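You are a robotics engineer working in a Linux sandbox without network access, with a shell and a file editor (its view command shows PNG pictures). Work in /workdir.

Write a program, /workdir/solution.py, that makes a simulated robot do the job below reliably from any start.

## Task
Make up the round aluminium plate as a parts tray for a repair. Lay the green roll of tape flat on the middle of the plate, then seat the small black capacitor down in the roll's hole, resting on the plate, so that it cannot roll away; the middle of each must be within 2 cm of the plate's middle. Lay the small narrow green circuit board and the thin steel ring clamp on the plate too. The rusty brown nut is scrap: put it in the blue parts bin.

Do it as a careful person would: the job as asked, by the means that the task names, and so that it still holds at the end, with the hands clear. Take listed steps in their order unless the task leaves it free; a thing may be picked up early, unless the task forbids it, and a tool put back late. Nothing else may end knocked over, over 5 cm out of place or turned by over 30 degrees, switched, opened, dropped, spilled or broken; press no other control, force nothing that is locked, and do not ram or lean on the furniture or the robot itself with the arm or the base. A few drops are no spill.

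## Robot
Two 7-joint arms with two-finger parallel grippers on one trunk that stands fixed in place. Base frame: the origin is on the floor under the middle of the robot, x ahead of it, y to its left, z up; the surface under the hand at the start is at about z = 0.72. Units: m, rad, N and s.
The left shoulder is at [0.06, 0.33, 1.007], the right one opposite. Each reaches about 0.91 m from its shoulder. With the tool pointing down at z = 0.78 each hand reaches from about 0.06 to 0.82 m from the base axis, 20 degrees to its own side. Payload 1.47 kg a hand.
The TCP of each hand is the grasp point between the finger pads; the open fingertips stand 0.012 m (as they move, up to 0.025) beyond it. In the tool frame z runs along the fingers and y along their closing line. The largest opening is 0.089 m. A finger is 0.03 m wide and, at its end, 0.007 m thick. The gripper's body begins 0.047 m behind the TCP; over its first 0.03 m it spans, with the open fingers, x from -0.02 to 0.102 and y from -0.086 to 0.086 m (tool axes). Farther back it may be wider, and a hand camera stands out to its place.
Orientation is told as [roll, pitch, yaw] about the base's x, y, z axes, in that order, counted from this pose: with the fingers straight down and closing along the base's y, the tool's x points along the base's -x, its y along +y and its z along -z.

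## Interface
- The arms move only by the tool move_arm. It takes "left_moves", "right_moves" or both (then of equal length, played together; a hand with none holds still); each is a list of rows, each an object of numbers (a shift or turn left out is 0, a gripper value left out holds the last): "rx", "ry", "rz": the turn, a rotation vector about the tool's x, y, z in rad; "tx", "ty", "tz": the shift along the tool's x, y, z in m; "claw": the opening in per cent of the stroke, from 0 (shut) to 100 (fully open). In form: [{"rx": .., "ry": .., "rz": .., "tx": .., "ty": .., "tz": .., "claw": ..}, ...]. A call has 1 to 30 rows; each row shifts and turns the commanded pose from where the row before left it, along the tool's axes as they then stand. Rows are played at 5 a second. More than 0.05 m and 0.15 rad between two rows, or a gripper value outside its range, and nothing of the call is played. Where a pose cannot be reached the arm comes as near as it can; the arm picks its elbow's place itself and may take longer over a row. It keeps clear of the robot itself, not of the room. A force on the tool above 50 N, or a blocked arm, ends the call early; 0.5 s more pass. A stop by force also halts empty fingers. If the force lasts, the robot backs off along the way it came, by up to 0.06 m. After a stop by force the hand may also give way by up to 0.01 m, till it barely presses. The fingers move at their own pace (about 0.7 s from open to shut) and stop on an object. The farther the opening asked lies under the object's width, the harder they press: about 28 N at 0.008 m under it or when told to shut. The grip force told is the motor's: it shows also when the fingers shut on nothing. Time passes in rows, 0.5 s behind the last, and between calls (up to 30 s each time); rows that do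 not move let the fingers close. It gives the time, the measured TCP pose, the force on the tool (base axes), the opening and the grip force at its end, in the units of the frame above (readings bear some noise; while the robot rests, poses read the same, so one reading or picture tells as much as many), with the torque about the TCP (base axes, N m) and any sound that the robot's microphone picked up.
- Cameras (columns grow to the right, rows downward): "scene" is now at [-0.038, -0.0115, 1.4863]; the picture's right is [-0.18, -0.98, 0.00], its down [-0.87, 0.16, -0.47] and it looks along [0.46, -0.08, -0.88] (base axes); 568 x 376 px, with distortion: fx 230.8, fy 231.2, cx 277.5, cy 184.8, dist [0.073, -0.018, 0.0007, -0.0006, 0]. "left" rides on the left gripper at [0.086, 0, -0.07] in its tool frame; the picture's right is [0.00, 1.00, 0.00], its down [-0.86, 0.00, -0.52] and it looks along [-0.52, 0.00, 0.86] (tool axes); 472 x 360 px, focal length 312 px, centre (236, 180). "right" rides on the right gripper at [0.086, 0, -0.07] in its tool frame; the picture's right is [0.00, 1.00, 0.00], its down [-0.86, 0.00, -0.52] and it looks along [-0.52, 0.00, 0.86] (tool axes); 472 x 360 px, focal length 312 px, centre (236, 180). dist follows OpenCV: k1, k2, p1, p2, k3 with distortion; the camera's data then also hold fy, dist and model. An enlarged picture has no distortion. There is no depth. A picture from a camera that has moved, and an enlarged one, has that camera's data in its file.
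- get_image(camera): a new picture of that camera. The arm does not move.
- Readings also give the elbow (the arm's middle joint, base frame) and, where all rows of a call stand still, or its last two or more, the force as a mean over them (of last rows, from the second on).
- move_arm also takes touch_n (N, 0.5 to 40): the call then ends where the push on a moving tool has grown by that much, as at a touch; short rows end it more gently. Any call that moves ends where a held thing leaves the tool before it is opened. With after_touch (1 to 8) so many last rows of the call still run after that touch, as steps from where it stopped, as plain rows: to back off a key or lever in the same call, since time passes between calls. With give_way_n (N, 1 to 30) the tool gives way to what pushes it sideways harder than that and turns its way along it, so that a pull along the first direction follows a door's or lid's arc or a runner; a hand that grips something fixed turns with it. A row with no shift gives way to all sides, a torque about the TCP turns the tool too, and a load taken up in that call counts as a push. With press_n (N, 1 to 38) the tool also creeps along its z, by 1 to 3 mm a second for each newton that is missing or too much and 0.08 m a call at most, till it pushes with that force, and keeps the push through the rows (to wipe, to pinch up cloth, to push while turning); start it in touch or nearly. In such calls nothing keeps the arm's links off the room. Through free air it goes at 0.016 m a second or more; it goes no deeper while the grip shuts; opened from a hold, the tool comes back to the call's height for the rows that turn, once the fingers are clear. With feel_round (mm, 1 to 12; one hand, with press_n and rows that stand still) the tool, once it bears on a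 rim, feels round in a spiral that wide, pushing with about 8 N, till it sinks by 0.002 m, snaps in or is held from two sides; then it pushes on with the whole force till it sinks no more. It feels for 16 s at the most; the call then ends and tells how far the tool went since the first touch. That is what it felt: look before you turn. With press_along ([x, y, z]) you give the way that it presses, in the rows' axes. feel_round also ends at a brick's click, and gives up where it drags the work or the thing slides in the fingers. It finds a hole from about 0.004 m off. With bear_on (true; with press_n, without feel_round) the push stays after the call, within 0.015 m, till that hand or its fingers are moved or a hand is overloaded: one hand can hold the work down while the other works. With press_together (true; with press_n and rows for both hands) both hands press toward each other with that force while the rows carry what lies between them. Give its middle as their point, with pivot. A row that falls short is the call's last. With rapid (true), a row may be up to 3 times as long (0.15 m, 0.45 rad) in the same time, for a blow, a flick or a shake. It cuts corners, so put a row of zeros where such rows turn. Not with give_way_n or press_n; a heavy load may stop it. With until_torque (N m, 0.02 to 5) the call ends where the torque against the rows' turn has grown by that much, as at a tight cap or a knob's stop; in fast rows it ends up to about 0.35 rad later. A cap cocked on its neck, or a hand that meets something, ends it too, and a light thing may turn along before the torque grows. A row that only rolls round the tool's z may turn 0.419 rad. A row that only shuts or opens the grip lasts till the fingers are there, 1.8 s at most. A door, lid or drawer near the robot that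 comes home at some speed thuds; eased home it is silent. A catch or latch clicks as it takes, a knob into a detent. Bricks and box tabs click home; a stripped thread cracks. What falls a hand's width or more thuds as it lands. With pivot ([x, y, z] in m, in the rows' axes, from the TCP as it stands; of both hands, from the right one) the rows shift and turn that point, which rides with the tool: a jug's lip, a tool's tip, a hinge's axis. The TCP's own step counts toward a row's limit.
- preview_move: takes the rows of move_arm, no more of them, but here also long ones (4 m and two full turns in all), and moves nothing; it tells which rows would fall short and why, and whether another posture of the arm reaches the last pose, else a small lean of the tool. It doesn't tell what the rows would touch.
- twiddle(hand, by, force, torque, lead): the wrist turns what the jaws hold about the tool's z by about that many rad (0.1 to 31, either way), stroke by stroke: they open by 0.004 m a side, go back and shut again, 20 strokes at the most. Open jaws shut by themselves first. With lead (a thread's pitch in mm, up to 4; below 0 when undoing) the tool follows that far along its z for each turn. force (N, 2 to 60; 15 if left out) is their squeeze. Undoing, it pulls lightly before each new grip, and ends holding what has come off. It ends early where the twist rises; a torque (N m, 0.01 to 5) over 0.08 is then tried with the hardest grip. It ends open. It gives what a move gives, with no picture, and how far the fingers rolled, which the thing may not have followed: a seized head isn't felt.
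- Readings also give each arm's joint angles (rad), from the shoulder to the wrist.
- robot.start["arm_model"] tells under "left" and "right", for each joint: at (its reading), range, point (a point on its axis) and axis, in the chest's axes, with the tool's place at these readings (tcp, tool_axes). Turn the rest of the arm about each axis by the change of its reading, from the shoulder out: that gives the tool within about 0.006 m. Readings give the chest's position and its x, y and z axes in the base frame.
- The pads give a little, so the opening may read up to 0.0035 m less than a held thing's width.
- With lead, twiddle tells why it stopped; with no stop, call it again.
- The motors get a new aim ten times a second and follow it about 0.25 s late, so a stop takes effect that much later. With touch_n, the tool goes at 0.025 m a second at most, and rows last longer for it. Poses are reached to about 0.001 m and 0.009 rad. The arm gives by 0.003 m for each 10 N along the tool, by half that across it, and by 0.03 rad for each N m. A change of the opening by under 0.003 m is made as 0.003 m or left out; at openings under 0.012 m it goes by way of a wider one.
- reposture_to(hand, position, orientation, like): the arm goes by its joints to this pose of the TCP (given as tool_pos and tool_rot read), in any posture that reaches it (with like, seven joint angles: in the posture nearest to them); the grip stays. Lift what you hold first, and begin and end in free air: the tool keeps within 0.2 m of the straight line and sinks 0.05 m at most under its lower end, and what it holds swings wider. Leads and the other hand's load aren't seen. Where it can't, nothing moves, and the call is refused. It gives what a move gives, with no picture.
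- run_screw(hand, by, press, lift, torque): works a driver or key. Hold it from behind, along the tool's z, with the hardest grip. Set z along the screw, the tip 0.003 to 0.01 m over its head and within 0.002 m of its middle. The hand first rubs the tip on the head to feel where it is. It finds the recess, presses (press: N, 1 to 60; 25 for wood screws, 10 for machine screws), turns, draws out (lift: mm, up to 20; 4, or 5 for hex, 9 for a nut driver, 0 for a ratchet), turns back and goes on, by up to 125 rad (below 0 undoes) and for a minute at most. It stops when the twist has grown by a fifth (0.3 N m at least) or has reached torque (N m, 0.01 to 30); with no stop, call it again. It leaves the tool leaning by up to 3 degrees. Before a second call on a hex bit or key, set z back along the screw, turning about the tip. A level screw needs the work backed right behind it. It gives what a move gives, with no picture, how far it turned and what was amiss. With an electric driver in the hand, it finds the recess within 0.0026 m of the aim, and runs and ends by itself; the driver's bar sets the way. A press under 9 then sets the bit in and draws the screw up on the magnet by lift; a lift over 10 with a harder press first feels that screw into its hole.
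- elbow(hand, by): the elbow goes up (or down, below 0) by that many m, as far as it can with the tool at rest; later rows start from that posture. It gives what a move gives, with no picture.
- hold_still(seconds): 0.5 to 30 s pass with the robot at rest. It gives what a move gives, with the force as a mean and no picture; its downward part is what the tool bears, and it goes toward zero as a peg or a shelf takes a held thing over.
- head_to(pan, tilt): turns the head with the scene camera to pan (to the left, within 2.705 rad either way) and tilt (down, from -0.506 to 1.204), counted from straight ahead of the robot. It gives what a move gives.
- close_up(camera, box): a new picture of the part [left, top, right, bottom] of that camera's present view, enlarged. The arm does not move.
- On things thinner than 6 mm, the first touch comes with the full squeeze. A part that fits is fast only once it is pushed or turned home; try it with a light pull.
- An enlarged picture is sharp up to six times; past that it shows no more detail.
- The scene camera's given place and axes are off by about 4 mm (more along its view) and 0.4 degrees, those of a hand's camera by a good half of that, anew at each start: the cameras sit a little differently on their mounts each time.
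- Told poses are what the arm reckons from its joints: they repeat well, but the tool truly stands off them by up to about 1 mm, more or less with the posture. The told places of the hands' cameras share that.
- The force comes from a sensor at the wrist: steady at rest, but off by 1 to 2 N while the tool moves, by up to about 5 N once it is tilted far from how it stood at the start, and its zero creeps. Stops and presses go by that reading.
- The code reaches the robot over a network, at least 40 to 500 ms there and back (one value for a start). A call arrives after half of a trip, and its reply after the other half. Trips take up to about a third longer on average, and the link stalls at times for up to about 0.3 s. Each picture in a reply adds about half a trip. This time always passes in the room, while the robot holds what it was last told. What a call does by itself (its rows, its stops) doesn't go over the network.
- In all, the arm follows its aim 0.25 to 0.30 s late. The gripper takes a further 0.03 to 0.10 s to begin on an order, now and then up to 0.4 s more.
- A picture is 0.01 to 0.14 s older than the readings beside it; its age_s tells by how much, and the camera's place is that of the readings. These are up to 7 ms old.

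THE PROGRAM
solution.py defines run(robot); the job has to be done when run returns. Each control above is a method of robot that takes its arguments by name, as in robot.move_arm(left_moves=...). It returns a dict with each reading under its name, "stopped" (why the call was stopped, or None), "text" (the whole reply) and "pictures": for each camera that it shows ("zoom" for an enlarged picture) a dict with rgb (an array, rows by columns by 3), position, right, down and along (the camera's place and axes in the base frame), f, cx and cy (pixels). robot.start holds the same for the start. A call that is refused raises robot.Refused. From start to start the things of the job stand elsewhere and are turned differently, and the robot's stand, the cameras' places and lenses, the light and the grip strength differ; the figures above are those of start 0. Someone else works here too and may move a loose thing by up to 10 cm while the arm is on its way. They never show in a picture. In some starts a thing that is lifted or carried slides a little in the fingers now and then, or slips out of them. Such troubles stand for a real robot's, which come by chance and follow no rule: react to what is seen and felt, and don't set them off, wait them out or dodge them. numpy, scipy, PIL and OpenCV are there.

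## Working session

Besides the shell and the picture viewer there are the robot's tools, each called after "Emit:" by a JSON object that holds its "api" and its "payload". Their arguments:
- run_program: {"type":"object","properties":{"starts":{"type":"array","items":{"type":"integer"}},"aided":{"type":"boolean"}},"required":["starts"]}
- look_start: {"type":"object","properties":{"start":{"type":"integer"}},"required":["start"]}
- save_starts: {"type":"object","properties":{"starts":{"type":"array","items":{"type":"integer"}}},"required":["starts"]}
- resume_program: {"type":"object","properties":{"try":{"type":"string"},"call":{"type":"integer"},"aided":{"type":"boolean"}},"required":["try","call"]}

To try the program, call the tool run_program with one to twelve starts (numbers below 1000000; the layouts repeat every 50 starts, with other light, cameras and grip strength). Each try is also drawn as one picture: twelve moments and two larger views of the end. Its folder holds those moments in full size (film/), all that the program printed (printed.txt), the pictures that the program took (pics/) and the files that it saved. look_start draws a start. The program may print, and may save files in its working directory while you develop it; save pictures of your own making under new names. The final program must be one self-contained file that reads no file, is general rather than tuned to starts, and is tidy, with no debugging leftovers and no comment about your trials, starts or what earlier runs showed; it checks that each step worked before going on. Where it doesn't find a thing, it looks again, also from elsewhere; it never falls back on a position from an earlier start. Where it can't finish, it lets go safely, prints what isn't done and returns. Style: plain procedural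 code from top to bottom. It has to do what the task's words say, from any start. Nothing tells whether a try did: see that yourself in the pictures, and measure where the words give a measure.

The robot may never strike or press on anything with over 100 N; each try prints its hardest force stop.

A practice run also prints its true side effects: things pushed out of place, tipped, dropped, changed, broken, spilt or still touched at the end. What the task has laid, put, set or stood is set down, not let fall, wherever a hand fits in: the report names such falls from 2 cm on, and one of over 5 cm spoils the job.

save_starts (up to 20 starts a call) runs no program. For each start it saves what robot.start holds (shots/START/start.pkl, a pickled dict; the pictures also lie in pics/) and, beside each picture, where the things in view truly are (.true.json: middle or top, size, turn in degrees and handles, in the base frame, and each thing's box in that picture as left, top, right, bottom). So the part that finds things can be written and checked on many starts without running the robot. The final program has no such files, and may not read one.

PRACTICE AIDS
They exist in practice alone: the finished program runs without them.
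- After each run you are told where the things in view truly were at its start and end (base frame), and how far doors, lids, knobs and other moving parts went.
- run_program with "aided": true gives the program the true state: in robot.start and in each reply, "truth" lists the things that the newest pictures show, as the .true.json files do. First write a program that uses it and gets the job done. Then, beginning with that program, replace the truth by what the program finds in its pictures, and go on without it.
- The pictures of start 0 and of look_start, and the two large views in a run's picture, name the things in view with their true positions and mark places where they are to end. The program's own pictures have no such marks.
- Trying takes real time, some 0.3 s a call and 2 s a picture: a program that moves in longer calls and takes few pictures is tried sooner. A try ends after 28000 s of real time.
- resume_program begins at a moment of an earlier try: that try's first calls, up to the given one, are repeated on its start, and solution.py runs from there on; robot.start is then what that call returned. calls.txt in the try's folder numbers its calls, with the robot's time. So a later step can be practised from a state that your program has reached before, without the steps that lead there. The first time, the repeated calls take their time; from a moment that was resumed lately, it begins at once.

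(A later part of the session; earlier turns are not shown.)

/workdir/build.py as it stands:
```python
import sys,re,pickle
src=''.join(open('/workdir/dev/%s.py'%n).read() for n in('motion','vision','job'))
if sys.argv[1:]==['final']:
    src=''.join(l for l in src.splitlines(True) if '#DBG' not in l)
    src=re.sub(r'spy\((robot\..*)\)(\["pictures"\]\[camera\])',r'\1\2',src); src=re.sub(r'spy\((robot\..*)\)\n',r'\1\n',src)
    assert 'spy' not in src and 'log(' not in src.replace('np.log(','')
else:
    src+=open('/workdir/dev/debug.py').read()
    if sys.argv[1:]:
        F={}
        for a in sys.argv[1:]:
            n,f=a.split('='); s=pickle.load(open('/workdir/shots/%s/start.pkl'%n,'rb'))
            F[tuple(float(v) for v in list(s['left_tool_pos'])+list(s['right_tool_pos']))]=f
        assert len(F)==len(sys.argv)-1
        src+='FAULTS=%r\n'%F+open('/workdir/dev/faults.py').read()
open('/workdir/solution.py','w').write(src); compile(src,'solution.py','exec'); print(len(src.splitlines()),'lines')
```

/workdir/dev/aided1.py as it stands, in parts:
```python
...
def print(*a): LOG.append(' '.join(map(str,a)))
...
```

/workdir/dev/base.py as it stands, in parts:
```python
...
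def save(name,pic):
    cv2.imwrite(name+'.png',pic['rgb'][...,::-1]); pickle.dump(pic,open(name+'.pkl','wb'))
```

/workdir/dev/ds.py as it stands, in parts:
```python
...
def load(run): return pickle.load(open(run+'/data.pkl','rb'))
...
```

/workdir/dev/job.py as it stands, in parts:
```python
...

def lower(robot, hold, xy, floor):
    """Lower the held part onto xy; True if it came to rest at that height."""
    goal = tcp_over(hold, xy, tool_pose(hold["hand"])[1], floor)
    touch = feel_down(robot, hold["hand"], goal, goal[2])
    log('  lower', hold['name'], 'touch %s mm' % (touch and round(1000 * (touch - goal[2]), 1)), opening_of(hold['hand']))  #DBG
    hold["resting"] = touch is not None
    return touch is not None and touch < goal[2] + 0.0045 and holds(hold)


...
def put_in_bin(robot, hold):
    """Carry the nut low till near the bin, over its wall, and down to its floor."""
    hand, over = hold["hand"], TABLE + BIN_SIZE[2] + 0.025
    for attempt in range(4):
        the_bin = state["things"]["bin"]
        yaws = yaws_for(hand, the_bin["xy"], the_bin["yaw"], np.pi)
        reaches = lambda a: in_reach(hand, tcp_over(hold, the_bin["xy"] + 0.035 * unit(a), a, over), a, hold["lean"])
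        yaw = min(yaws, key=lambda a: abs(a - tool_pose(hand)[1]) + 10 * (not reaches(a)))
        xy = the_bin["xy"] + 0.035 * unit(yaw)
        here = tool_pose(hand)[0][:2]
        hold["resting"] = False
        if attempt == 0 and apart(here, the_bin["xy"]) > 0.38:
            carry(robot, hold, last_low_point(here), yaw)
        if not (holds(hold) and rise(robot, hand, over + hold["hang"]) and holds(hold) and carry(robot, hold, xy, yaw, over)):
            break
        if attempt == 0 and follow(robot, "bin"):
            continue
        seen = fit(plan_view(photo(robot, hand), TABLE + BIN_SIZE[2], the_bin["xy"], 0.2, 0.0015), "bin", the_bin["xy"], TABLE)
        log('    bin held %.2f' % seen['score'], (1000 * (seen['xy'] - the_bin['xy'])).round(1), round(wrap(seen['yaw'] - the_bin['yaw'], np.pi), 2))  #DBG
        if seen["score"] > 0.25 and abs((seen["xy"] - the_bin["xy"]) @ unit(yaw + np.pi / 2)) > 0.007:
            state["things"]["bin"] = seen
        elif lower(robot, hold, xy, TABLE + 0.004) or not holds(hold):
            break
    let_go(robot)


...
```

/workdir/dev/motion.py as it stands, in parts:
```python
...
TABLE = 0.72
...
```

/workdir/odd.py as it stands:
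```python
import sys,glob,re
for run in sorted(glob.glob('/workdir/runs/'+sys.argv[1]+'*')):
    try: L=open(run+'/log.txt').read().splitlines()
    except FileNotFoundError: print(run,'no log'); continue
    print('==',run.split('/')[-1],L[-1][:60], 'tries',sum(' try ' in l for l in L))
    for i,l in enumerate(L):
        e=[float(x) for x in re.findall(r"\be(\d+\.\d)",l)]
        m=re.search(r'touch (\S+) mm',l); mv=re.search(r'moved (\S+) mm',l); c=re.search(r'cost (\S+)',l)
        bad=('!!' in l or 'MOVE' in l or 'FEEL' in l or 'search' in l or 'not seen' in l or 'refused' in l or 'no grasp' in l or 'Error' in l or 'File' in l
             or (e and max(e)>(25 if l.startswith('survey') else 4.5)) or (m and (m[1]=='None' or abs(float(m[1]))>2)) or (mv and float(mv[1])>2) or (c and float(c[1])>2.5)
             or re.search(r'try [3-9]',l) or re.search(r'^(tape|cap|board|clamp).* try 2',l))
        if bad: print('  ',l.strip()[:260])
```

```bash
cd /workdir && grep -h "FORCE" runs/020_*/log.txt runs/021_*/log.txt | cut -c1-400; cut -c1-170 runs/021_start30/log.txt | grep -v "measure plate\|hole black" | head -70
```

```text
survey {'plate': (([ 0.4  , -0.041]), 0.95, 'e3.8'), 'bin': (([ 0.453, -0.326]), 0.73, 'e4.3'), 'board': (([0.549, 0.015]), 0.61, 'e3.4'), 'clamp': (([ 0.566, -0.021]), 0
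  measure bin e1.9
  plate e1.6 {'tape': (0.99, 0.002, 'e0.6')} ['capacitor', 'tape']
board try 1 t=347
    hover board 0.95 e2.2 ('left', 'yaw 1.87 lean 0.00 cost 2.80 open 0.034 w 0.020')
    again board 0.93 moved 0.2 mm 0.00
  floor 0.7350266666666667 0.72 uphill 0.0000 [0.562, 0.651, 0.009, 1.758, -0.003, 0.73, -0.705]
  !! pick failed 0.0344 stopped in row 6 (left hand): the force on the tool changed by as much as was asked; the commanded pose now lies on the row's line, as far along a
  plate e2.6 {'tape': (1.0, 0.002, 'e1.6')} ['capacitor', 'tape']
board try 2 t=368
    hover board 0.95 e2.5 ('left', 'yaw 1.86 lean 0.00 cost 3.27 open 0.034 w 0.020')
    again board 0.93 moved 0.5 mm 0.01
  !! pull clear board r 0.160 -> 0.220
    touch -1.6
    pulled None [0.6059 0.0352 0.7482] [0.60655925 0.03498228 0.7484    ] [-0.1, -0.3, 0.4]
  !! pick failed 0.0 None
    (truth: board moved [0.55, 0.018, 0.723] -> [0.565, 0.023, 0.723] tilt 0)
    (truth: clamp moved [0.555, -0.02, 0.735] -> [0.57, -0.022, 0.726] tilt 16)
  plate e2.0 {'tape': (1.0, 0.002, 'e1.4')} ['capacitor', 'tape']
board try 3 t=394
    hover board 0.96 e1.7 ('left', 'yaw 1.92 lean 0.00 cost 0.67 open 0.034 w 0.020')
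    hover board 0.96 e1.3 ('left', 'yaw 1.92 lean 0.00 cost 0.77 open 0.034 w 0.020')
    again board 0.96 moved 0.7 mm 0.00
  floor 0.7284666666666667 0.72 uphill 0.0000 [0.545, 0.695, 0.005, 1.7, -0.01, 0.749, -0.667]
  !! pick failed 0.0335 stopped in row 8 (left hand): the force on the tool changed by as much as was asked; the commanded pose now lies on the row's line, as far along a
  plate e2.6 {'tape': (1.0, 0.002, 'e2.3')} ['capacitor', 'tape']
board try 4 t=414
    hover board 0.96 e1.8 ('left', 'yaw 1.91 lean 0.00 cost 1.12 open 0.034 w 0.020')
    again board 0.96 moved 0.0 mm 0.01
  !! pull clear board r 0.176 -> 0.220
    touch -1.7
    pulled None [0.6064 0.0349 0.7482] [0.60651132 0.03550136 0.7483    ] [-0.1, -0.3, 0.9]
  !! pick failed 0.0 None
    (truth: board moved [0.565, 0.023, 0.723] -> [0.592, 0.031, 0.723] tilt 0)
    (truth: clamp moved [0.57, -0.022, 0.726] -> [0.592, -0.013, 0.726] tilt 15)
  plate e2.3 {'tape': (1.0, 0.002, 'e2.1')} ['capacitor', 'tape']
board try 5 t=439
    hover board 0.92 e2.1 ('left', 'yaw 1.89 lean 0.00 cost 0.33 open 0.034 w 0.020')
    again board 0.93 moved 0.3 mm 0.00
  floor 0.7188666666666668 0.72 uphill 0.0000 [0.504, 0.768, 0.014, 1.6, -0.017, 0.778, -0.721]
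  width 0.0201 22.6 ahead -0.0001
    (truth: board moved [0.592, 0.031, 0.723] -> [0.465, -0.013, 0.758] tilt 0)
    (truth: clamp moved [0.592, -0.013, 0.726] -> [0.482, -0.038, 0.724] tilt 178)
  lower board touch 3.6 mm 0.0201
  plate e3.4 {'tape': (1.0, 0.001, 'e2.2'), 'board': (0.99, 0.071, 'e1.3')} ['board', 'capacitor', 'tape']
clamp try 1 t=468
    hover clamp 0.35 e2.5 ('left', 'yaw 0.00 lean 0.00 cost 0.96 open 0.057 w 0.031')
  search clamp
survey {}
  plate e2.2 {'tape': (1.0, 0.002, 'e2.2'), 'board': (0.99, 0.071, 'e0.9')} ['board', 'capacitor', 'tape']
clamp try 2 t=510
  search clamp
survey {}
clamp try 7 t=541
  search clamp
survey {}
nut try 1 t=571
    hover nut 0.92 e1.5 ('left', 'yaw 0.66 lean 0.00 cost 0.03 open 0.035 w 0.021')
    again nut 0.85 moved 0.1 mm 0.01
  floor 0.7190466666666667 0.72 uphill 0.0000 [-0.086, 0.49, -0.218, 2.115, 0.192, 0.552, -2.929]
  width 0.0208 23.4 ahead -0.0002
  relay [0.39886038 0.15741812] 1.0
  lower nut touch -0.3 mm 0.0208
nut try 2 t=596
    hover nut 0.89 e1.3 ('right', 'yaw 0.66 lean 0.00 cost 0.03 open 0.035 w 0.021')
    again nut 0.82 moved 1.2 mm 0.00
  floor 0.7204466666666667 0.72 uphill 0.0000 [0.78, 0.724, 0.209, 1.695, -0.204, 0.735, -2.716]
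  width 0.0208 23.1 ahead -0.0002
    (truth: nut moved [0.4, 0.159, 0.726] -> [0.42, -0.33, 0.876] tilt 0)
    bin held 0.39 [ 0.2 -2.3] 0.0
```

Emit:
{"api": "run_program", "payload": {"starts": [50,51,52,53,54,55,56,57,58,59,60,61], "aided": true}}

```text
start 50: the program ran to its end; ended at 285 s after 154 calls; force stops 0; side effects: none; picture: runs/022_start50/film.png
truly, at the start (base frame, m): insulating tape middle [0.279, 0.39, 0.729], turned -156.0 degrees; aluminium plate middle [0.41, -0.02, 0.729], turned -90.0 degrees; small black capacitor middle [0.613, 0.186, 0.728], turned -14.0 degrees; green circuit board middle [0.491, 0.189, 0.723], turned -68.0 degrees; steel neck clamp middle [0.649, 0.029, 0.722], turned 67.0 degrees; rusty nut middle [0.476, 0.372, 0.726], turned -18.0 degrees; salvage bin middle [0.488, -0.319, 0.782], turned 177.0 degrees
truly, at the end (base frame, m): insulating tape middle [0.41, -0.021, 0.731], turned -157.0 degrees; aluminium plate middle [0.41, -0.02, 0.729], turned -90.0 degrees; small black capacitor middle [0.408, -0.021, 0.73], turned -14.0 degrees; green circuit board middle [0.477, 0.007, 0.725], turned -69.0 degrees; steel neck clamp middle [0.386, -0.086, 0.724], turned 97.0 degrees; rusty nut middle [0.485, -0.354, 0.73], turned -153.0 degrees; salvage bin middle [0.488, -0.319, 0.783], turned 177.0 degrees
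truly, parts that move: pliers handle turns from 0 (shut) to 32 (open) degrees: 0.1 at the start, 0.1 to 0.1 on the way, 0.1 at the end

start 51: the program ran to its end; ended at 292 s after 159 calls; force stops 0; side effects: none; picture: runs/022_start51/film.png
truly, at the start (base frame, m): insulating tape middle [0.274, 0.247, 0.729], turned -19.0 degrees; aluminium plate middle [0.41, -0.02, 0.729], turned -90.0 degrees; small black capacitor middle [0.513, 0.211, 0.728], turned 66.0 degrees; green circuit board middle [0.617, 0.024, 0.723], turned -151.0 degrees; steel neck clamp middle [0.587, 0.173, 0.722], turned -22.0 degrees; rusty nut middle [0.419, 0.381, 0.726], turned 27.0 degrees; salvage bin middle [0.388, -0.331, 0.782], turned -106.0 degrees
truly, at the end (base frame, m): insulating tape middle [0.409, -0.021, 0.731], turned -19.0 degrees; aluminium plate middle [0.41, -0.02, 0.729], turned -90.0 degrees; small black capacitor middle [0.411, -0.016, 0.73], turned 66.0 degrees; green circuit board middle [0.376, 0.04, 0.725], turned -150.0 degrees; steel neck clamp middle [0.474, -0.022, 0.724], turned -22.0 degrees; rusty nut middle [0.399, -0.302, 0.734], turned -157.0 degrees; salvage bin middle [0.388, -0.331, 0.783], turned -106.0 degrees
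truly, parts that move: pliers handle turns from 0 (shut) to 32 (open) degrees: 0.1 at the start, 0.1 to 0.1 on the way, 0.1 at the end

start 52: the program ran to its end; ended at 248 s after 135 calls; force stops 0; side effects: none; picture: runs/022_start52/film.png
truly, at the start (base frame, m): insulating tape middle [0.377, 0.203, 0.729], turned 108.0 degrees; aluminium plate middle [0.452, -0.009, 0.729], turned 0.0 degrees; small black capacitor middle [0.491, 0.344, 0.728], turned -32.0 degrees; green circuit board middle [0.723, 0.096, 0.723], turned 71.0 degrees; steel neck clamp middle [0.704, 0.187, 0.722], turned -145.0 degrees; rusty nut middle [0.446, 0.203, 0.726], turned -141.0 degrees; salvage bin middle [0.326, -0.349, 0.782], turned 55.0 degrees
truly, at the end (base frame, m): insulating tape middle [0.454, -0.01, 0.731], turned 107.0 degrees; aluminium plate middle [0.452, -0.009, 0.729], turned 0.0 degrees; small black capacitor middle [0.453, -0.009, 0.73], turned -32.0 degrees; green circuit board middle [0.514, -0.038, 0.725], turned 65.0 degrees; steel neck clamp middle [0.393, 0.018, 0.724], turned -170.0 degrees; rusty nut middle [0.355, -0.369, 0.73], turned -155.0 degrees; salvage bin middle [0.326, -0.349, 0.783], turned 55.0 degrees
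truly, parts that move: pliers handle turns from 0 (shut) to 32 (open) degrees: 0.1 at the start, 0.1 to 0.1 on the way, 0.1 at the end

start 53: the program ran to its end; ended at 229 s after 133 calls; force stops 0; side effects: none; picture: runs/022_start53/film.png
truly, at the start (base frame, m): insulating tape middle [0.451, 0.237, 0.729], turned 92.0 degrees; aluminium plate middle [0.48, -0.064, 0.729], turned 86.0 degrees; small black capacitor middle [0.298, 0.159, 0.728], turned 27.0 degrees; green circuit board middle [0.766, 0.049, 0.723], turned -69.0 degrees; steel neck clamp middle [0.569, 0.22, 0.722], turned -103.0 degrees; rusty nut middle [0.423, 0.373, 0.726], turned 88.0 degrees; salvage bin middle [0.43, -0.398, 0.782], turned -165.0 degrees
truly, at the end (base frame, m): insulating tape middle [0.478, -0.063, 0.731], turned 92.0 degrees; aluminium plate middle [0.48, -0.064, 0.729], turned 86.0 degrees; small black capacitor middle [0.478, -0.063, 0.73], turned 27.0 degrees; green circuit board middle [0.532, -0.017, 0.725], turned -49.0 degrees; steel neck clamp middle [0.416, -0.072, 0.724], turned -148.0 degrees; rusty nut middle [0.439, -0.431, 0.73], turned -14.0 degrees; salvage bin middle [0.43, -0.398, 0.783], turned -165.0 degrees
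truly, parts that move: pliers handle turns from 0 (shut) to 32 (open) degrees: 0.1 at the start, 0.1 to 0.1 on the way, 0.1 at the end

start 54: the program ran to its end; ended at 209 s after 122 calls; force stops 0; side effects: none; picture: runs/022_start54/film.png
truly, at the start (base frame, m): insulating tape middle [0.262, 0.374, 0.729], turned -121.0 degrees; aluminium plate middle [0.411, -0.002, 0.729], turned 2.0 degrees; small black capacitor middle [0.498, 0.19, 0.728], turned 134.0 degrees; green circuit board middle [0.684, -0.008, 0.723], turned -18.0 degrees; steel neck clamp middle [0.423, 0.262, 0.722], turned -111.0 degrees; rusty nut middle [0.6, 0.105, 0.726], turned -163.0 degrees; salvage bin middle [0.318, -0.39, 0.782], turned 159.0 degrees
truly, at the end (base frame, m): insulating tape middle [0.413, -0.001, 0.731], turned -121.0 degrees; aluminium plate middle [0.411, -0.002, 0.729], turned 2.0 degrees; small black capacitor middle [0.413, -0.002, 0.73], turned 134.0 degrees; green circuit board middle [0.428, 0.065, 0.725], turned -17.0 degrees; steel neck clamp middle [0.36, -0.04, 0.724], turned -110.0 degrees; rusty nut middle [0.305, -0.421, 0.73], turned 68.0 degrees; salvage bin middle [0.318, -0.39, 0.783], turned 159.0 degrees
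truly, parts that move: pliers handle turns from 0 (shut) to 32 (open) degrees: 0.1 at the start, 0.1 to 0.1 on the way, 0.1 at the end

start 55: the program ran to its end; ended at 205 s after 118 calls; force stops 0; side effects: none; picture: runs/022_start55/film.png
truly, at the start (base frame, m): insulating tape middle [0.313, 0.293, 0.729], turned 29.0 degrees; aluminium plate middle [0.336, -0.078, 0.729], turned -6.0 degrees; small black capacitor middle [0.418, 0.331, 0.728], turned 160.0 degrees; green circuit board middle [0.687, 0.091, 0.723], turned -32.0 degrees; steel neck clamp middle [0.402, 0.181, 0.722], turned -29.0 degrees; rusty nut middle [0.426, 0.127, 0.726], turned 110.0 degrees; salvage bin middle [0.527, -0.396, 0.782], turned 6.0 degrees
truly, at the end (base frame, m): insulating tape middle [0.335, -0.078, 0.731], turned 29.0 degrees; aluminium plate middle [0.336, -0.078, 0.729], turned -6.0 degrees; small black capacitor middle [0.334, -0.079, 0.73], turned 161.0 degrees; green circuit board middle [0.373, -0.019, 0.725], turned -32.0 degrees; steel neck clamp middle [0.402, -0.086, 0.724], turned -28.0 degrees; rusty nut middle [0.531, -0.431, 0.73], turned 35.0 degrees; salvage bin middle [0.527, -0.396, 0.783], turned 6.0 degrees
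truly, parts that move: pliers handle turns from 0 (shut) to 32 (open) degrees: 0.1 at the start, 0.1 to 0.1 on the way, 0.1 at the end

start 56: the program ran to its end; ended at 282 s after 181 calls; force stops 0; side effects: none; picture: runs/022_start56/film.png
truly, at the start (base frame, m): insulating tape middle [0.35, 0.275, 0.729], turned -167.0 degrees; aluminium plate middle [0.41, -0.02, 0.729], turned -90.0 degrees; small black capacitor middle [0.248, 0.169, 0.728], turned -64.0 degrees; green circuit board middle [0.623, 0.108, 0.723], turned -148.0 degrees; steel neck clamp middle [0.594, 0.178, 0.722], turned -126.0 degrees; rusty nut middle [0.47, 0.368, 0.726], turned 42.0 degrees; salvage bin middle [0.358, -0.32, 0.782], turned 9.0 degrees
truly, at the end (base frame, m): insulating tape middle [0.411, -0.018, 0.731], turned -167.0 degrees; aluminium plate middle [0.41, -0.02, 0.729], turned -90.0 degrees; small black capacitor middle [0.411, -0.02, 0.73], turned -64.0 degrees; green circuit board middle [0.372, 0.04, 0.725], turned -148.0 degrees; steel neck clamp middle [0.469, 0.017, 0.724], turned -126.0 degrees; rusty nut middle [0.364, -0.354, 0.73], turned -21.0 degrees; salvage bin middle [0.358, -0.32, 0.783], turned 9.0 degrees
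truly, parts that move: pliers handle turns from 0 (shut) to 32 (open) degrees: 0.1 at the start, 0.1 to 0.1 on the way, 0.1 at the end

start 57: the program ran to its end; ended at 251 s after 140 calls; force stops 0; side effects: none; picture: runs/022_start57/film.png
truly, at the start (base frame, m): insulating tape middle [0.316, 0.352, 0.729], turned 33.0 degrees; aluminium plate middle [0.46, 0.03, 0.729], turned -90.0 degrees; small black capacitor middle [0.594, 0.35, 0.728], turned -67.0 degrees; green circuit board middle [0.691, 0.234, 0.723], turned 28.0 degrees; steel neck clamp middle [0.443, 0.336, 0.722], turned 141.0 degrees; rusty nut middle [0.404, 0.456, 0.726], turned 178.0 degrees; salvage bin middle [0.558, -0.28, 0.782], turned 92.0 degrees
truly, at the end (base frame, m): insulating tape middle [0.461, 0.03, 0.731], turned 33.0 degrees; aluminium plate middle [0.46, 0.03, 0.729], turned -90.0 degrees; small black capacitor middle [0.461, 0.031, 0.73], turned -66.0 degrees; green circuit board middle [0.43, 0.096, 0.725], turned 26.0 degrees; steel neck clamp middle [0.523, 0.007, 0.724], turned -175.0 degrees; rusty nut middle [0.522, -0.281, 0.73], turned 3.0 degrees; salvage bin middle [0.558, -0.28, 0.783], turned 92.0 degrees
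truly, parts that move: pliers handle turns from 0 (shut) to 32 (open) degrees: 0.1 at the start, 0.1 to 0.1 on the way, 0.1 at the end

start 58: the program ran to its end; ended at 204 s after 118 calls; force stops 0; side effects: none; picture: runs/022_start58/film.png
truly, at the start (base frame, m): insulating tape middle [0.349, 0.233, 0.729], turned -10.0 degrees; aluminium plate middle [0.41, -0.07, 0.729], turned -90.0 degrees; small black capacitor middle [0.487, 0.277, 0.728], turned 32.0 degrees; green circuit board middle [0.735, 0.034, 0.723], turned -54.0 degrees; steel neck clamp middle [0.567, 0.182, 0.722], turned -5.0 degrees; rusty nut middle [0.311, 0.312, 0.726], turned 63.0 degrees; salvage bin middle [0.344, -0.334, 0.782], turned 77.0 degrees
truly, at the end (base frame, m): insulating tape middle [0.41, -0.071, 0.731], turned -11.0 degrees; aluminium plate middle [0.41, -0.07, 0.729], turned -90.0 degrees; small black capacitor middle [0.406, -0.07, 0.73], turned 26.0 degrees; green circuit board middle [0.466, -0.028, 0.725], turned -54.0 degrees; steel neck clamp middle [0.34, -0.069, 0.724], turned 1.0 degrees; rusty nut middle [0.304, -0.321, 0.73], turned -131.0 degrees; salvage bin middle [0.344, -0.334, 0.783], turned 77.0 degrees
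truly, parts that move: pliers handle turns from 0 (shut) to 32 (open) degrees: 0.1 at the start, 0.1 to 0.1 on the way, 0.1 at the end

start 59: the program ran to its end; ended at 293 s after 177 calls; force stops 0; side effects: none; picture: runs/022_start59/film.png
truly, at the start (base frame, m): insulating tape middle [0.498, 0.194, 0.729], turned 88.0 degrees; aluminium plate middle [0.378, -0.009, 0.729], turned -177.0 degrees; small black capacitor middle [0.527, 0.286, 0.728], turned 170.0 degrees; green circuit board middle [0.487, 0.303, 0.723], turned 83.0 degrees; steel neck clamp middle [0.732, 0.135, 0.722], turned -5.0 degrees; rusty nut middle [0.273, 0.388, 0.726], turned -84.0 degrees; salvage bin middle [0.475, -0.325, 0.782], turned 98.0 degrees
truly, at the end (base frame, m): insulating tape middle [0.376, -0.014, 0.731], turned 96.0 degrees; aluminium plate middle [0.377, -0.01, 0.729], turned -178.0 degrees; small black capacitor middle [0.376, -0.015, 0.73], turned 169.0 degrees; green circuit board middle [0.308, 0.001, 0.725], turned 83.0 degrees; steel neck clamp middle [0.428, -0.051, 0.724], turned -5.0 degrees; rusty nut middle [0.44, -0.328, 0.73], turned 127.0 degrees; salvage bin middle [0.475, -0.325, 0.783], turned 98.0 degrees
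truly, parts that move: pliers handle turns from 0 (shut) to 32 (open) degrees: 0.1 at the start, 0.1 to 0.1 on the way, 0.1 at the end

start 60: the program ran to its end; ended at 215 s after 123 calls; force stops 0; side effects: none; picture: runs/022_start60/film.png
truly, at the start (base frame, m): insulating tape middle [0.422, 0.247, 0.729], turned -78.0 degrees; aluminium plate middle [0.41, -0.12, 0.729], turned -90.0 degrees; small black capacitor middle [0.419, 0.316, 0.728], turned -132.0 degrees; green circuit board middle [0.696, -0.037, 0.723], turned -81.0 degrees; steel neck clamp middle [0.614, -0.08, 0.722], turned 51.0 degrees; rusty nut middle [0.5, 0.058, 0.726], turned -180.0 degrees; salvage bin middle [0.476, -0.427, 0.782], turned -133.0 degrees
truly, at the end (base frame, m): insulating tape middle [0.411, -0.122, 0.731], turned -78.0 degrees; aluminium plate middle [0.41, -0.12, 0.729], turned -90.0 degrees; small black capacitor middle [0.411, -0.122, 0.73], turned -133.0 degrees; green circuit board middle [0.481, -0.109, 0.725], turned -82.0 degrees; steel neck clamp middle [0.421, -0.058, 0.724], turned 112.0 degrees; rusty nut middle [0.503, -0.452, 0.73], turned 137.0 degrees; salvage bin middle [0.476, -0.427, 0.783], turned -133.0 degrees
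truly, parts that move: pliers handle turns from 0 (shut) to 32 (open) degrees: 0.1 at the start, 0.1 to 0.1 on the way, 0.1 at the end

start 61: the program ran to its end; ended at 353 s after 170 calls; force stops 0; side effects: none; picture: runs/022_start61/film.png
truly, at the start (base frame, m): insulating tape middle [0.438, 0.379, 0.729], turned 49.0 degrees; aluminium plate middle [0.432, 0.03, 0.729], turned -91.0 degrees; small black capacitor middle [0.298, 0.374, 0.728], turned 151.0 degrees; green circuit board middle [0.791, 0.037, 0.723], turned -6.0 degrees; steel neck clamp middle [0.653, 0.24, 0.722], turned 131.0 degrees; rusty nut middle [0.539, 0.326, 0.726], turned 159.0 degrees; salvage bin middle [0.466, -0.233, 0.782], turned -87.0 degrees
truly, at the end (base frame, m): insulating tape middle [0.432, 0.031, 0.731], turned 49.0 degrees; aluminium plate middle [0.432, 0.03, 0.729], turned -91.0 degrees; small black capacitor middle [0.433, 0.036, 0.73], turned 165.0 degrees; green circuit board middle [0.414, -0.038, 0.725], turned -16.0 degrees; steel neck clamp middle [0.426, 0.096, 0.724], turned 134.0 degrees; rusty nut middle [0.429, -0.235, 0.73], turned -57.0 degrees; salvage bin middle [0.466, -0.233, 0.783], turned -87.0 degrees
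truly, parts that move: pliers handle turns from 0 (shut) to 32 (open) degrees: 0.1 at the start, 0.1 to 0.1 on the way, 0.1 at the end
```

```bash
cd /workdir && python3 odd.py 022_ | cut -c1-230
```

```text
== 022_start50 END ['board', 'capacitor', 'clamp', 'nut', 'tape'] t=285 {'l tries 7
   MOVE left [0.412 0.175 0.78 ] 0.74 -0.0 got [0.4278 0.2237 0.7791] 0.74 -0.005 stopped in row 6 (left hand): the held thing left the tool; the commanded pose is now the measured one [0.138, 0.094, 0.14, 2.567, -0.038, 0.48, -2.
   !! LOST nut [0.4278 0.2237 0.7791] stopped in row 6 (left hand): the held thing left the tool; the commanded pose is now the measured one
   nut try 3 t=225
== 022_start51 END ['board', 'capacitor', 'clamp', 'nut', 'tape'] t=292 {'l tries 7
   MOVE left [ 0.41  -0.022  0.785] 2.71 0.0 got [0.4238 0.0127 0.7838] 2.71 -0.002 stopped in row 12 (left hand): the held thing left the tool; the commanded pose is now the measured one [0.637, 0.339, 0.079, 2.19, -0.044, 0.614,
   !! LOST capacitor [0.4238 0.0127 0.7838] stopped in row 12 (left hand): the held thing left the tool; the commanded pose is now the measured one
   capacitor try 2 t=106
   lower board touch 2.4 mm 0.0199
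   again nut 0.00 moved 17.3 mm 0.12
   FEEL stopped in row 4 (right hand): the held thing left the tool; the commanded pose is now the measured one
   lower nut touch 135.7 mm 0.012
   !! LOST nut [ 0.4206 -0.3392  0.8863] stopped in row 4 (right hand): the held thing left the tool; the commanded pose is now the measured one
== 022_start52 END ['board', 'capacitor', 'clamp', 'nut', 'tape'] t=248 {'l tries 6
   MOVE left [ 0.517 -0.031  0.778] 1.24 0.0 got [0.6136 0.0274 0.7798] 1.24 -0.002 stopped in row 6 (left hand): the held thing left the tool; the commanded pose is now the measured one [0.991, 0.899, -0.679, 1.459, 0.621, 1.004,
   !! LOST board [0.6136 0.0274 0.7798] stopped in row 6 (left hand): the held thing left the tool; the commanded pose is now the measured one
   board try 2 t=126
   lower nut touch 4.5 mm 0.0207
== 022_start53 END ['board', 'capacitor', 'clamp', 'nut', 'tape'] t=229 {'l tries 6
== 022_start54 END ['board', 'capacitor', 'clamp', 'nut', 'tape'] t=209 {'l tries 5
== 022_start55 END ['board', 'capacitor', 'clamp', 'nut', 'tape'] t=205 {'l tries 5
== 022_start56 END ['board', 'capacitor', 'clamp', 'nut', 'tape'] t=282 {'l tries 8
   lower tape touch 5.1 mm 0.0616
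   MOVE left [ 0.408 -0.018  0.786] 0.43 0.0 got [0.2914 0.1176 0.7848] 0.43 0.005 stopped in row 5 (left hand): the held thing left the tool; the commanded pose is now the measured one [0.124, -0.147, 0.658, 2.798, 0.209, 0.473, 
   !! LOST capacitor [0.2914 0.1176 0.7848] stopped in row 5 (left hand): the held thing left the tool; the commanded pose is now the measured one
   capacitor try 2 t=84
   search capacitor
   again board 0.17 moved 9.2 mm 1.57
   MOVE right [ 0.363 -0.354  0.897] -1.41 0.0 got [ 0.3293 -0.1386  0.8963] -1.41 0.007 stopped in row 6 (right hand): the held thing left the tool; the commanded pose is now the measured one [0.932, -0.407, -0.314, 2.637, -0.154
   !! LOST nut [ 0.3293 -0.1386  0.8963] stopped in row 6 (right hand): the held thing left the tool; the commanded pose is now the measured one
   nut try 3 t=233
   lower nut touch 3.8 mm 0.0207
== 022_start57 END ['board', 'capacitor', 'clamp', 'nut', 'tape'] t=251 {'l tries 6
   again board 0.08 moved 12.1 mm 1.50
== 022_start58 END ['board', 'capacitor', 'clamp', 'nut', 'tape'] t=204 {'l tries 5
   lower board touch 2.2 mm 0.02
   FEEL stopped in row 15 (right hand): the held thing left the tool; the commanded pose is now the measured one
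   lower nut touch 91.7 mm 0.012
   !! LOST nut [ 0.3091 -0.3274  0.8416] stopped in row 15 (right hand): the held thing left the tool; the commanded pose is now the measured one
== 022_start59 END ['board', 'capacitor', 'clamp', 'nut', 'tape'] t=293 {'l tries 9
   MOVE left [ 0.378 -0.009  0.777] -0.0 0.0 got [0.4191 0.0595 0.7769] -0.0 0.0 stopped in row 6 (left hand): the held thing left the tool; the commanded pose is now the measured one [0.276, 0.291, 0.361, 2.316, -0.201, 0.565, -2
   !! LOST tape [0.4191 0.0595 0.7769] stopped in row 6 (left hand): the held thing left the tool; the commanded pose is now the measured one
   tape try 2 t=59
   MOVE left [ 0.377 -0.011  0.78 ] -0.13 -0.0 got [0.3935 0.0192 0.7812] -0.13 -0.005 stopped in row 5 (left hand): the held thing left the tool; the commanded pose is now the measured one [0.335, 0.298, 0.407, 2.299, -0.215, 0.5
   !! LOST tape [0.3935 0.0192 0.7812] stopped in row 5 (left hand): the held thing left the tool; the commanded pose is now the measured one
   tape try 3 t=80
   again tape 0.52 moved 3.4 mm 0.00
   lower tape touch 2.6 mm 0.0616
   MOVE right [0.377 0.185 0.78 ] 0.66 0.0 got [0.3777 0.1849 0.7774] 0.66 0.0 stopped in row 5 (right hand): the held thing left the tool; the commanded pose is now the measured one [0.744, 0.716, 0.333, 1.628, -0.29, 0.846, -2.6
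   !! pick failed 0.012 stopped in row 5 (right hand): the held thing left the tool; the commanded pose is now the measured one
   !! LOST nut [0.3777 0.1849 0.7774] stopped in row 5 (right hand): the held thing left the tool; the commanded pose is now the measured one
   nut try 3 t=242
   lower nut touch 2.3 mm 0.0208
== 022_start60 END ['board', 'capacitor', 'clamp', 'nut', 'tape'] t=215 {'l tries 5
== 022_start61 END ['board', 'capacitor', 'clamp', 'nut', 'tape'] t=353 {'l tries 7
   MOVE left [0.432 0.032 0.785] 1.05 0.0 got [0.4233 0.0543 0.7849] 1.05 -0.002 stopped in row 19 (left hand): the held thing left the tool; the commanded pose is now the measured one [0.145, 0.305, 0.497, 2.288, -0.26, 0.602, -1
   !! LOST capacitor [0.4233 0.0543 0.7849] stopped in row 19 (left hand): the held thing left the tool; the commanded pose is now the measured one
   capacitor try 2 t=103
   again capacitor 0.66 moved 2.8 mm 0.22
   hover board 1.00 e1.3 ('left', 'yaw 2.90 lean 0.40 cost 3.03 open 0.036 w 0.020')
   lower nut touch 7.9 mm 0.0208
   lower nut touch 7.8 mm 0.0208
   lower nut touch 7.2 mm 0.0208
   lower nut touch 7.2 mm 0.0208
```

```bash
cd /workdir; cp -r dev old/dev_022; tail -26 runs/022_start61/log.txt | cut -c1-220; python3 - <<'E'
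import pickle,numpy as np
from PIL import Image
D=pickle.load(open('/workdir/runs/022_start61/data.pkl','rb'))
ims=[Image.fromarray(d['pic']['rgb']).resize((472,360)) for d in D[-8:-2]]
for d in D[-8:-2]: print(d['camera'],d['truth']['nut']['centre'],d['truth']['nut']['tilt'],d['truth']['bin']['centre'])
M=Image.new('RGB',(472*3,720))
for k,t in enumerate(ims): M.paste(t,(472*(k%3),360*(k//3)))
M.save('/workdir/v/bin61.png')
E
```

```text
  floor 0.7195533333333333 0.72 uphill 0.0000 [-0.045, 0.422, 0.052, 2.213, -0.049, 0.506, -2.421]
  width 0.0208 23.6 ahead 0.0006
  relay [0.40223151 0.22629946] 1.0
  lower nut touch -0.8 mm 0.0208
nut try 2 t=244
    hover nut 0.86 e1.4 ('right', 'yaw 0.67 lean 0.00 cost 0.03 open 0.035 w 0.021')
    again nut 0.81 moved 0.2 mm 0.01
  floor 0.7199533333333333 0.72 uphill 0.0000 [0.904, 0.911, 0.164, 1.347, -0.171, 0.895, -2.702]
  width 0.0208 23.0 ahead -0.0006
    (truth: nut moved [0.404, 0.227, 0.726] -> [0.429, -0.233, 0.868] tilt 0)
    bin held 0.33 [-34.6  -3.4] 0.0
  lower nut touch 7.9 mm 0.0208
    bin held 0.33 [-1.8 -2. ] -0.01
  lower nut touch 7.8 mm 0.0208
    bin held 0.34 [-34.   -3.4] 0.0
  lower nut touch 7.2 mm 0.0208
    bin held 0.33 [-41.4  -4. ] 0.01
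  lower nut touch 7.2 mm 0.0208
  measure bin e1.7
  bin e1.7 area mm2 268
  measure plate e1.3
    hole black 0.61
  plate e1.3 {'tape': (0.99, 0.001, 'e1.1'), 'board': (1.0, 0.071, 'e1.0'), 'clamp': (0.74, 0.069, 'e1.4')} ['board', 'capacitor', 'clamp', 'nut', 'tape']
   reposture right [1.422, -1.047, -0.88, 1.751, -0.845, 2.032, -1.742]
     -> [-0.314, -0.267, -0.065, 1.819, -0.017, 1.59, -2.522] None
END ['board', 'capacitor', 'clamp', 'nut', 'tape'] t=353 {'left': (0.68, ([ 1.6,  2.2, -0.6])), 'right': (0.66, ([-0.4, -1. ,  0.4]))}
scene [0.429, -0.233, 0.868] 0 [0.466, -0.233, 0.782]
right [0.429, -0.233, 0.868] 0 [0.466, -0.233, 0.782]
right [0.428, -0.234, 0.867] 0 [0.466, -0.233, 0.783]
right [0.429, -0.233, 0.868] 0 [0.466, -0.233, 0.783]
right [0.428, -0.234, 0.867] 0 [0.466, -0.233, 0.783]
right [0.429, -0.235, 0.73] 0 [0.466, -0.233, 0.783]
```

View /workdir/v/bin61.png

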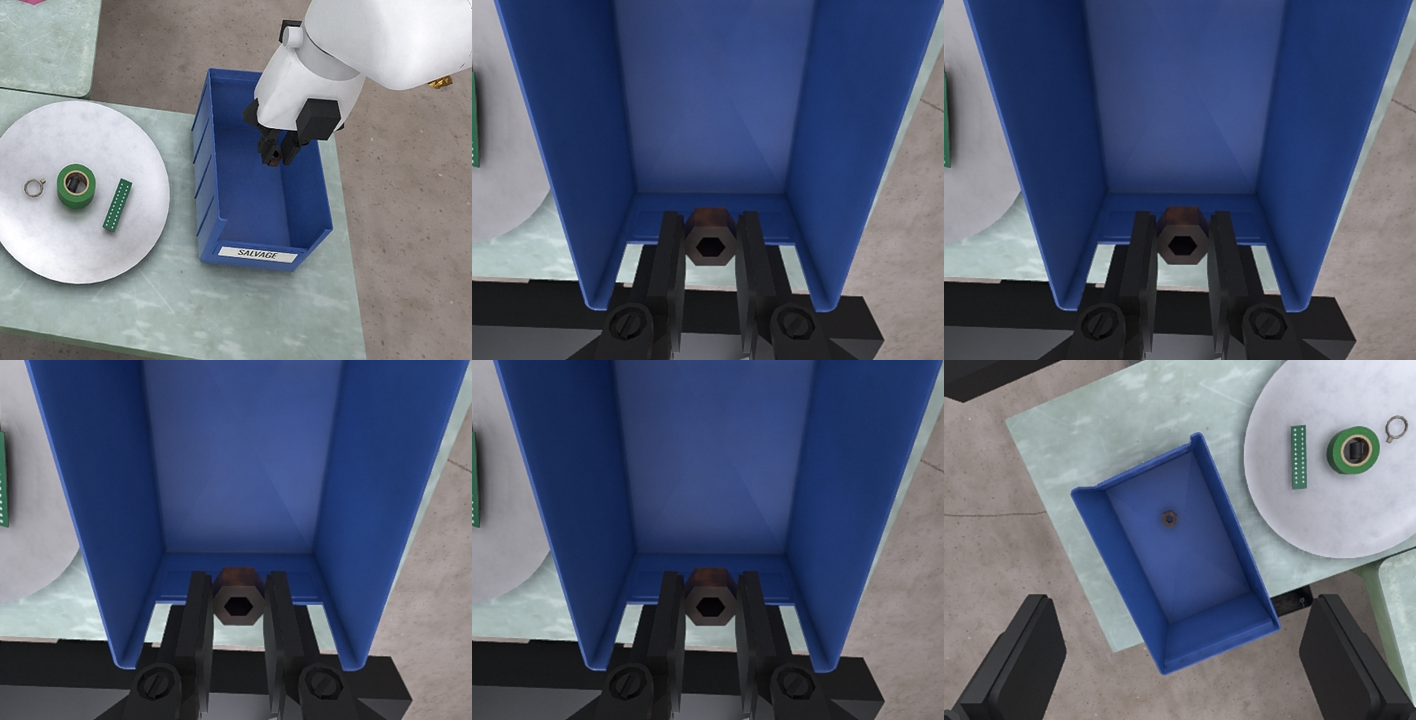

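```bash
cd /workdir && python3 - <<'E'
p='/workdir/dev/job.py'; s=open(p).read()
def rep(a,b):
    global s
    assert s.count(a)==1,(s.count(a),a); s=s.replace(a,b)
rep('''def lower(robot, hold, xy, floor):
    """Lower the held part onto xy; True if it came to rest at that height."""''','''def lower(robot, hold, xy, floor, slack=0.0045):
    """Lower the held part onto xy; True if it came to rest no more than the slack over that floor."""''')
rep('touch < goal[2] + 0.0045 and','touch < goal[2] + slack and')
rep('elif lower(robot, hold, xy, TABLE + 0.004) or','elif lower(robot, hold, xy, TABLE + 0.004, 0.014) or')
open(p,'w').write(s)
E
python3 build.py 1=rand21 2=rand22 4=rand23 5=rand24 9=rand25 11=rand26 13=rand27 16=rand28 17=rand29 19=rand30 26=rand31 33=rand32
```

```text
1188 lines
```

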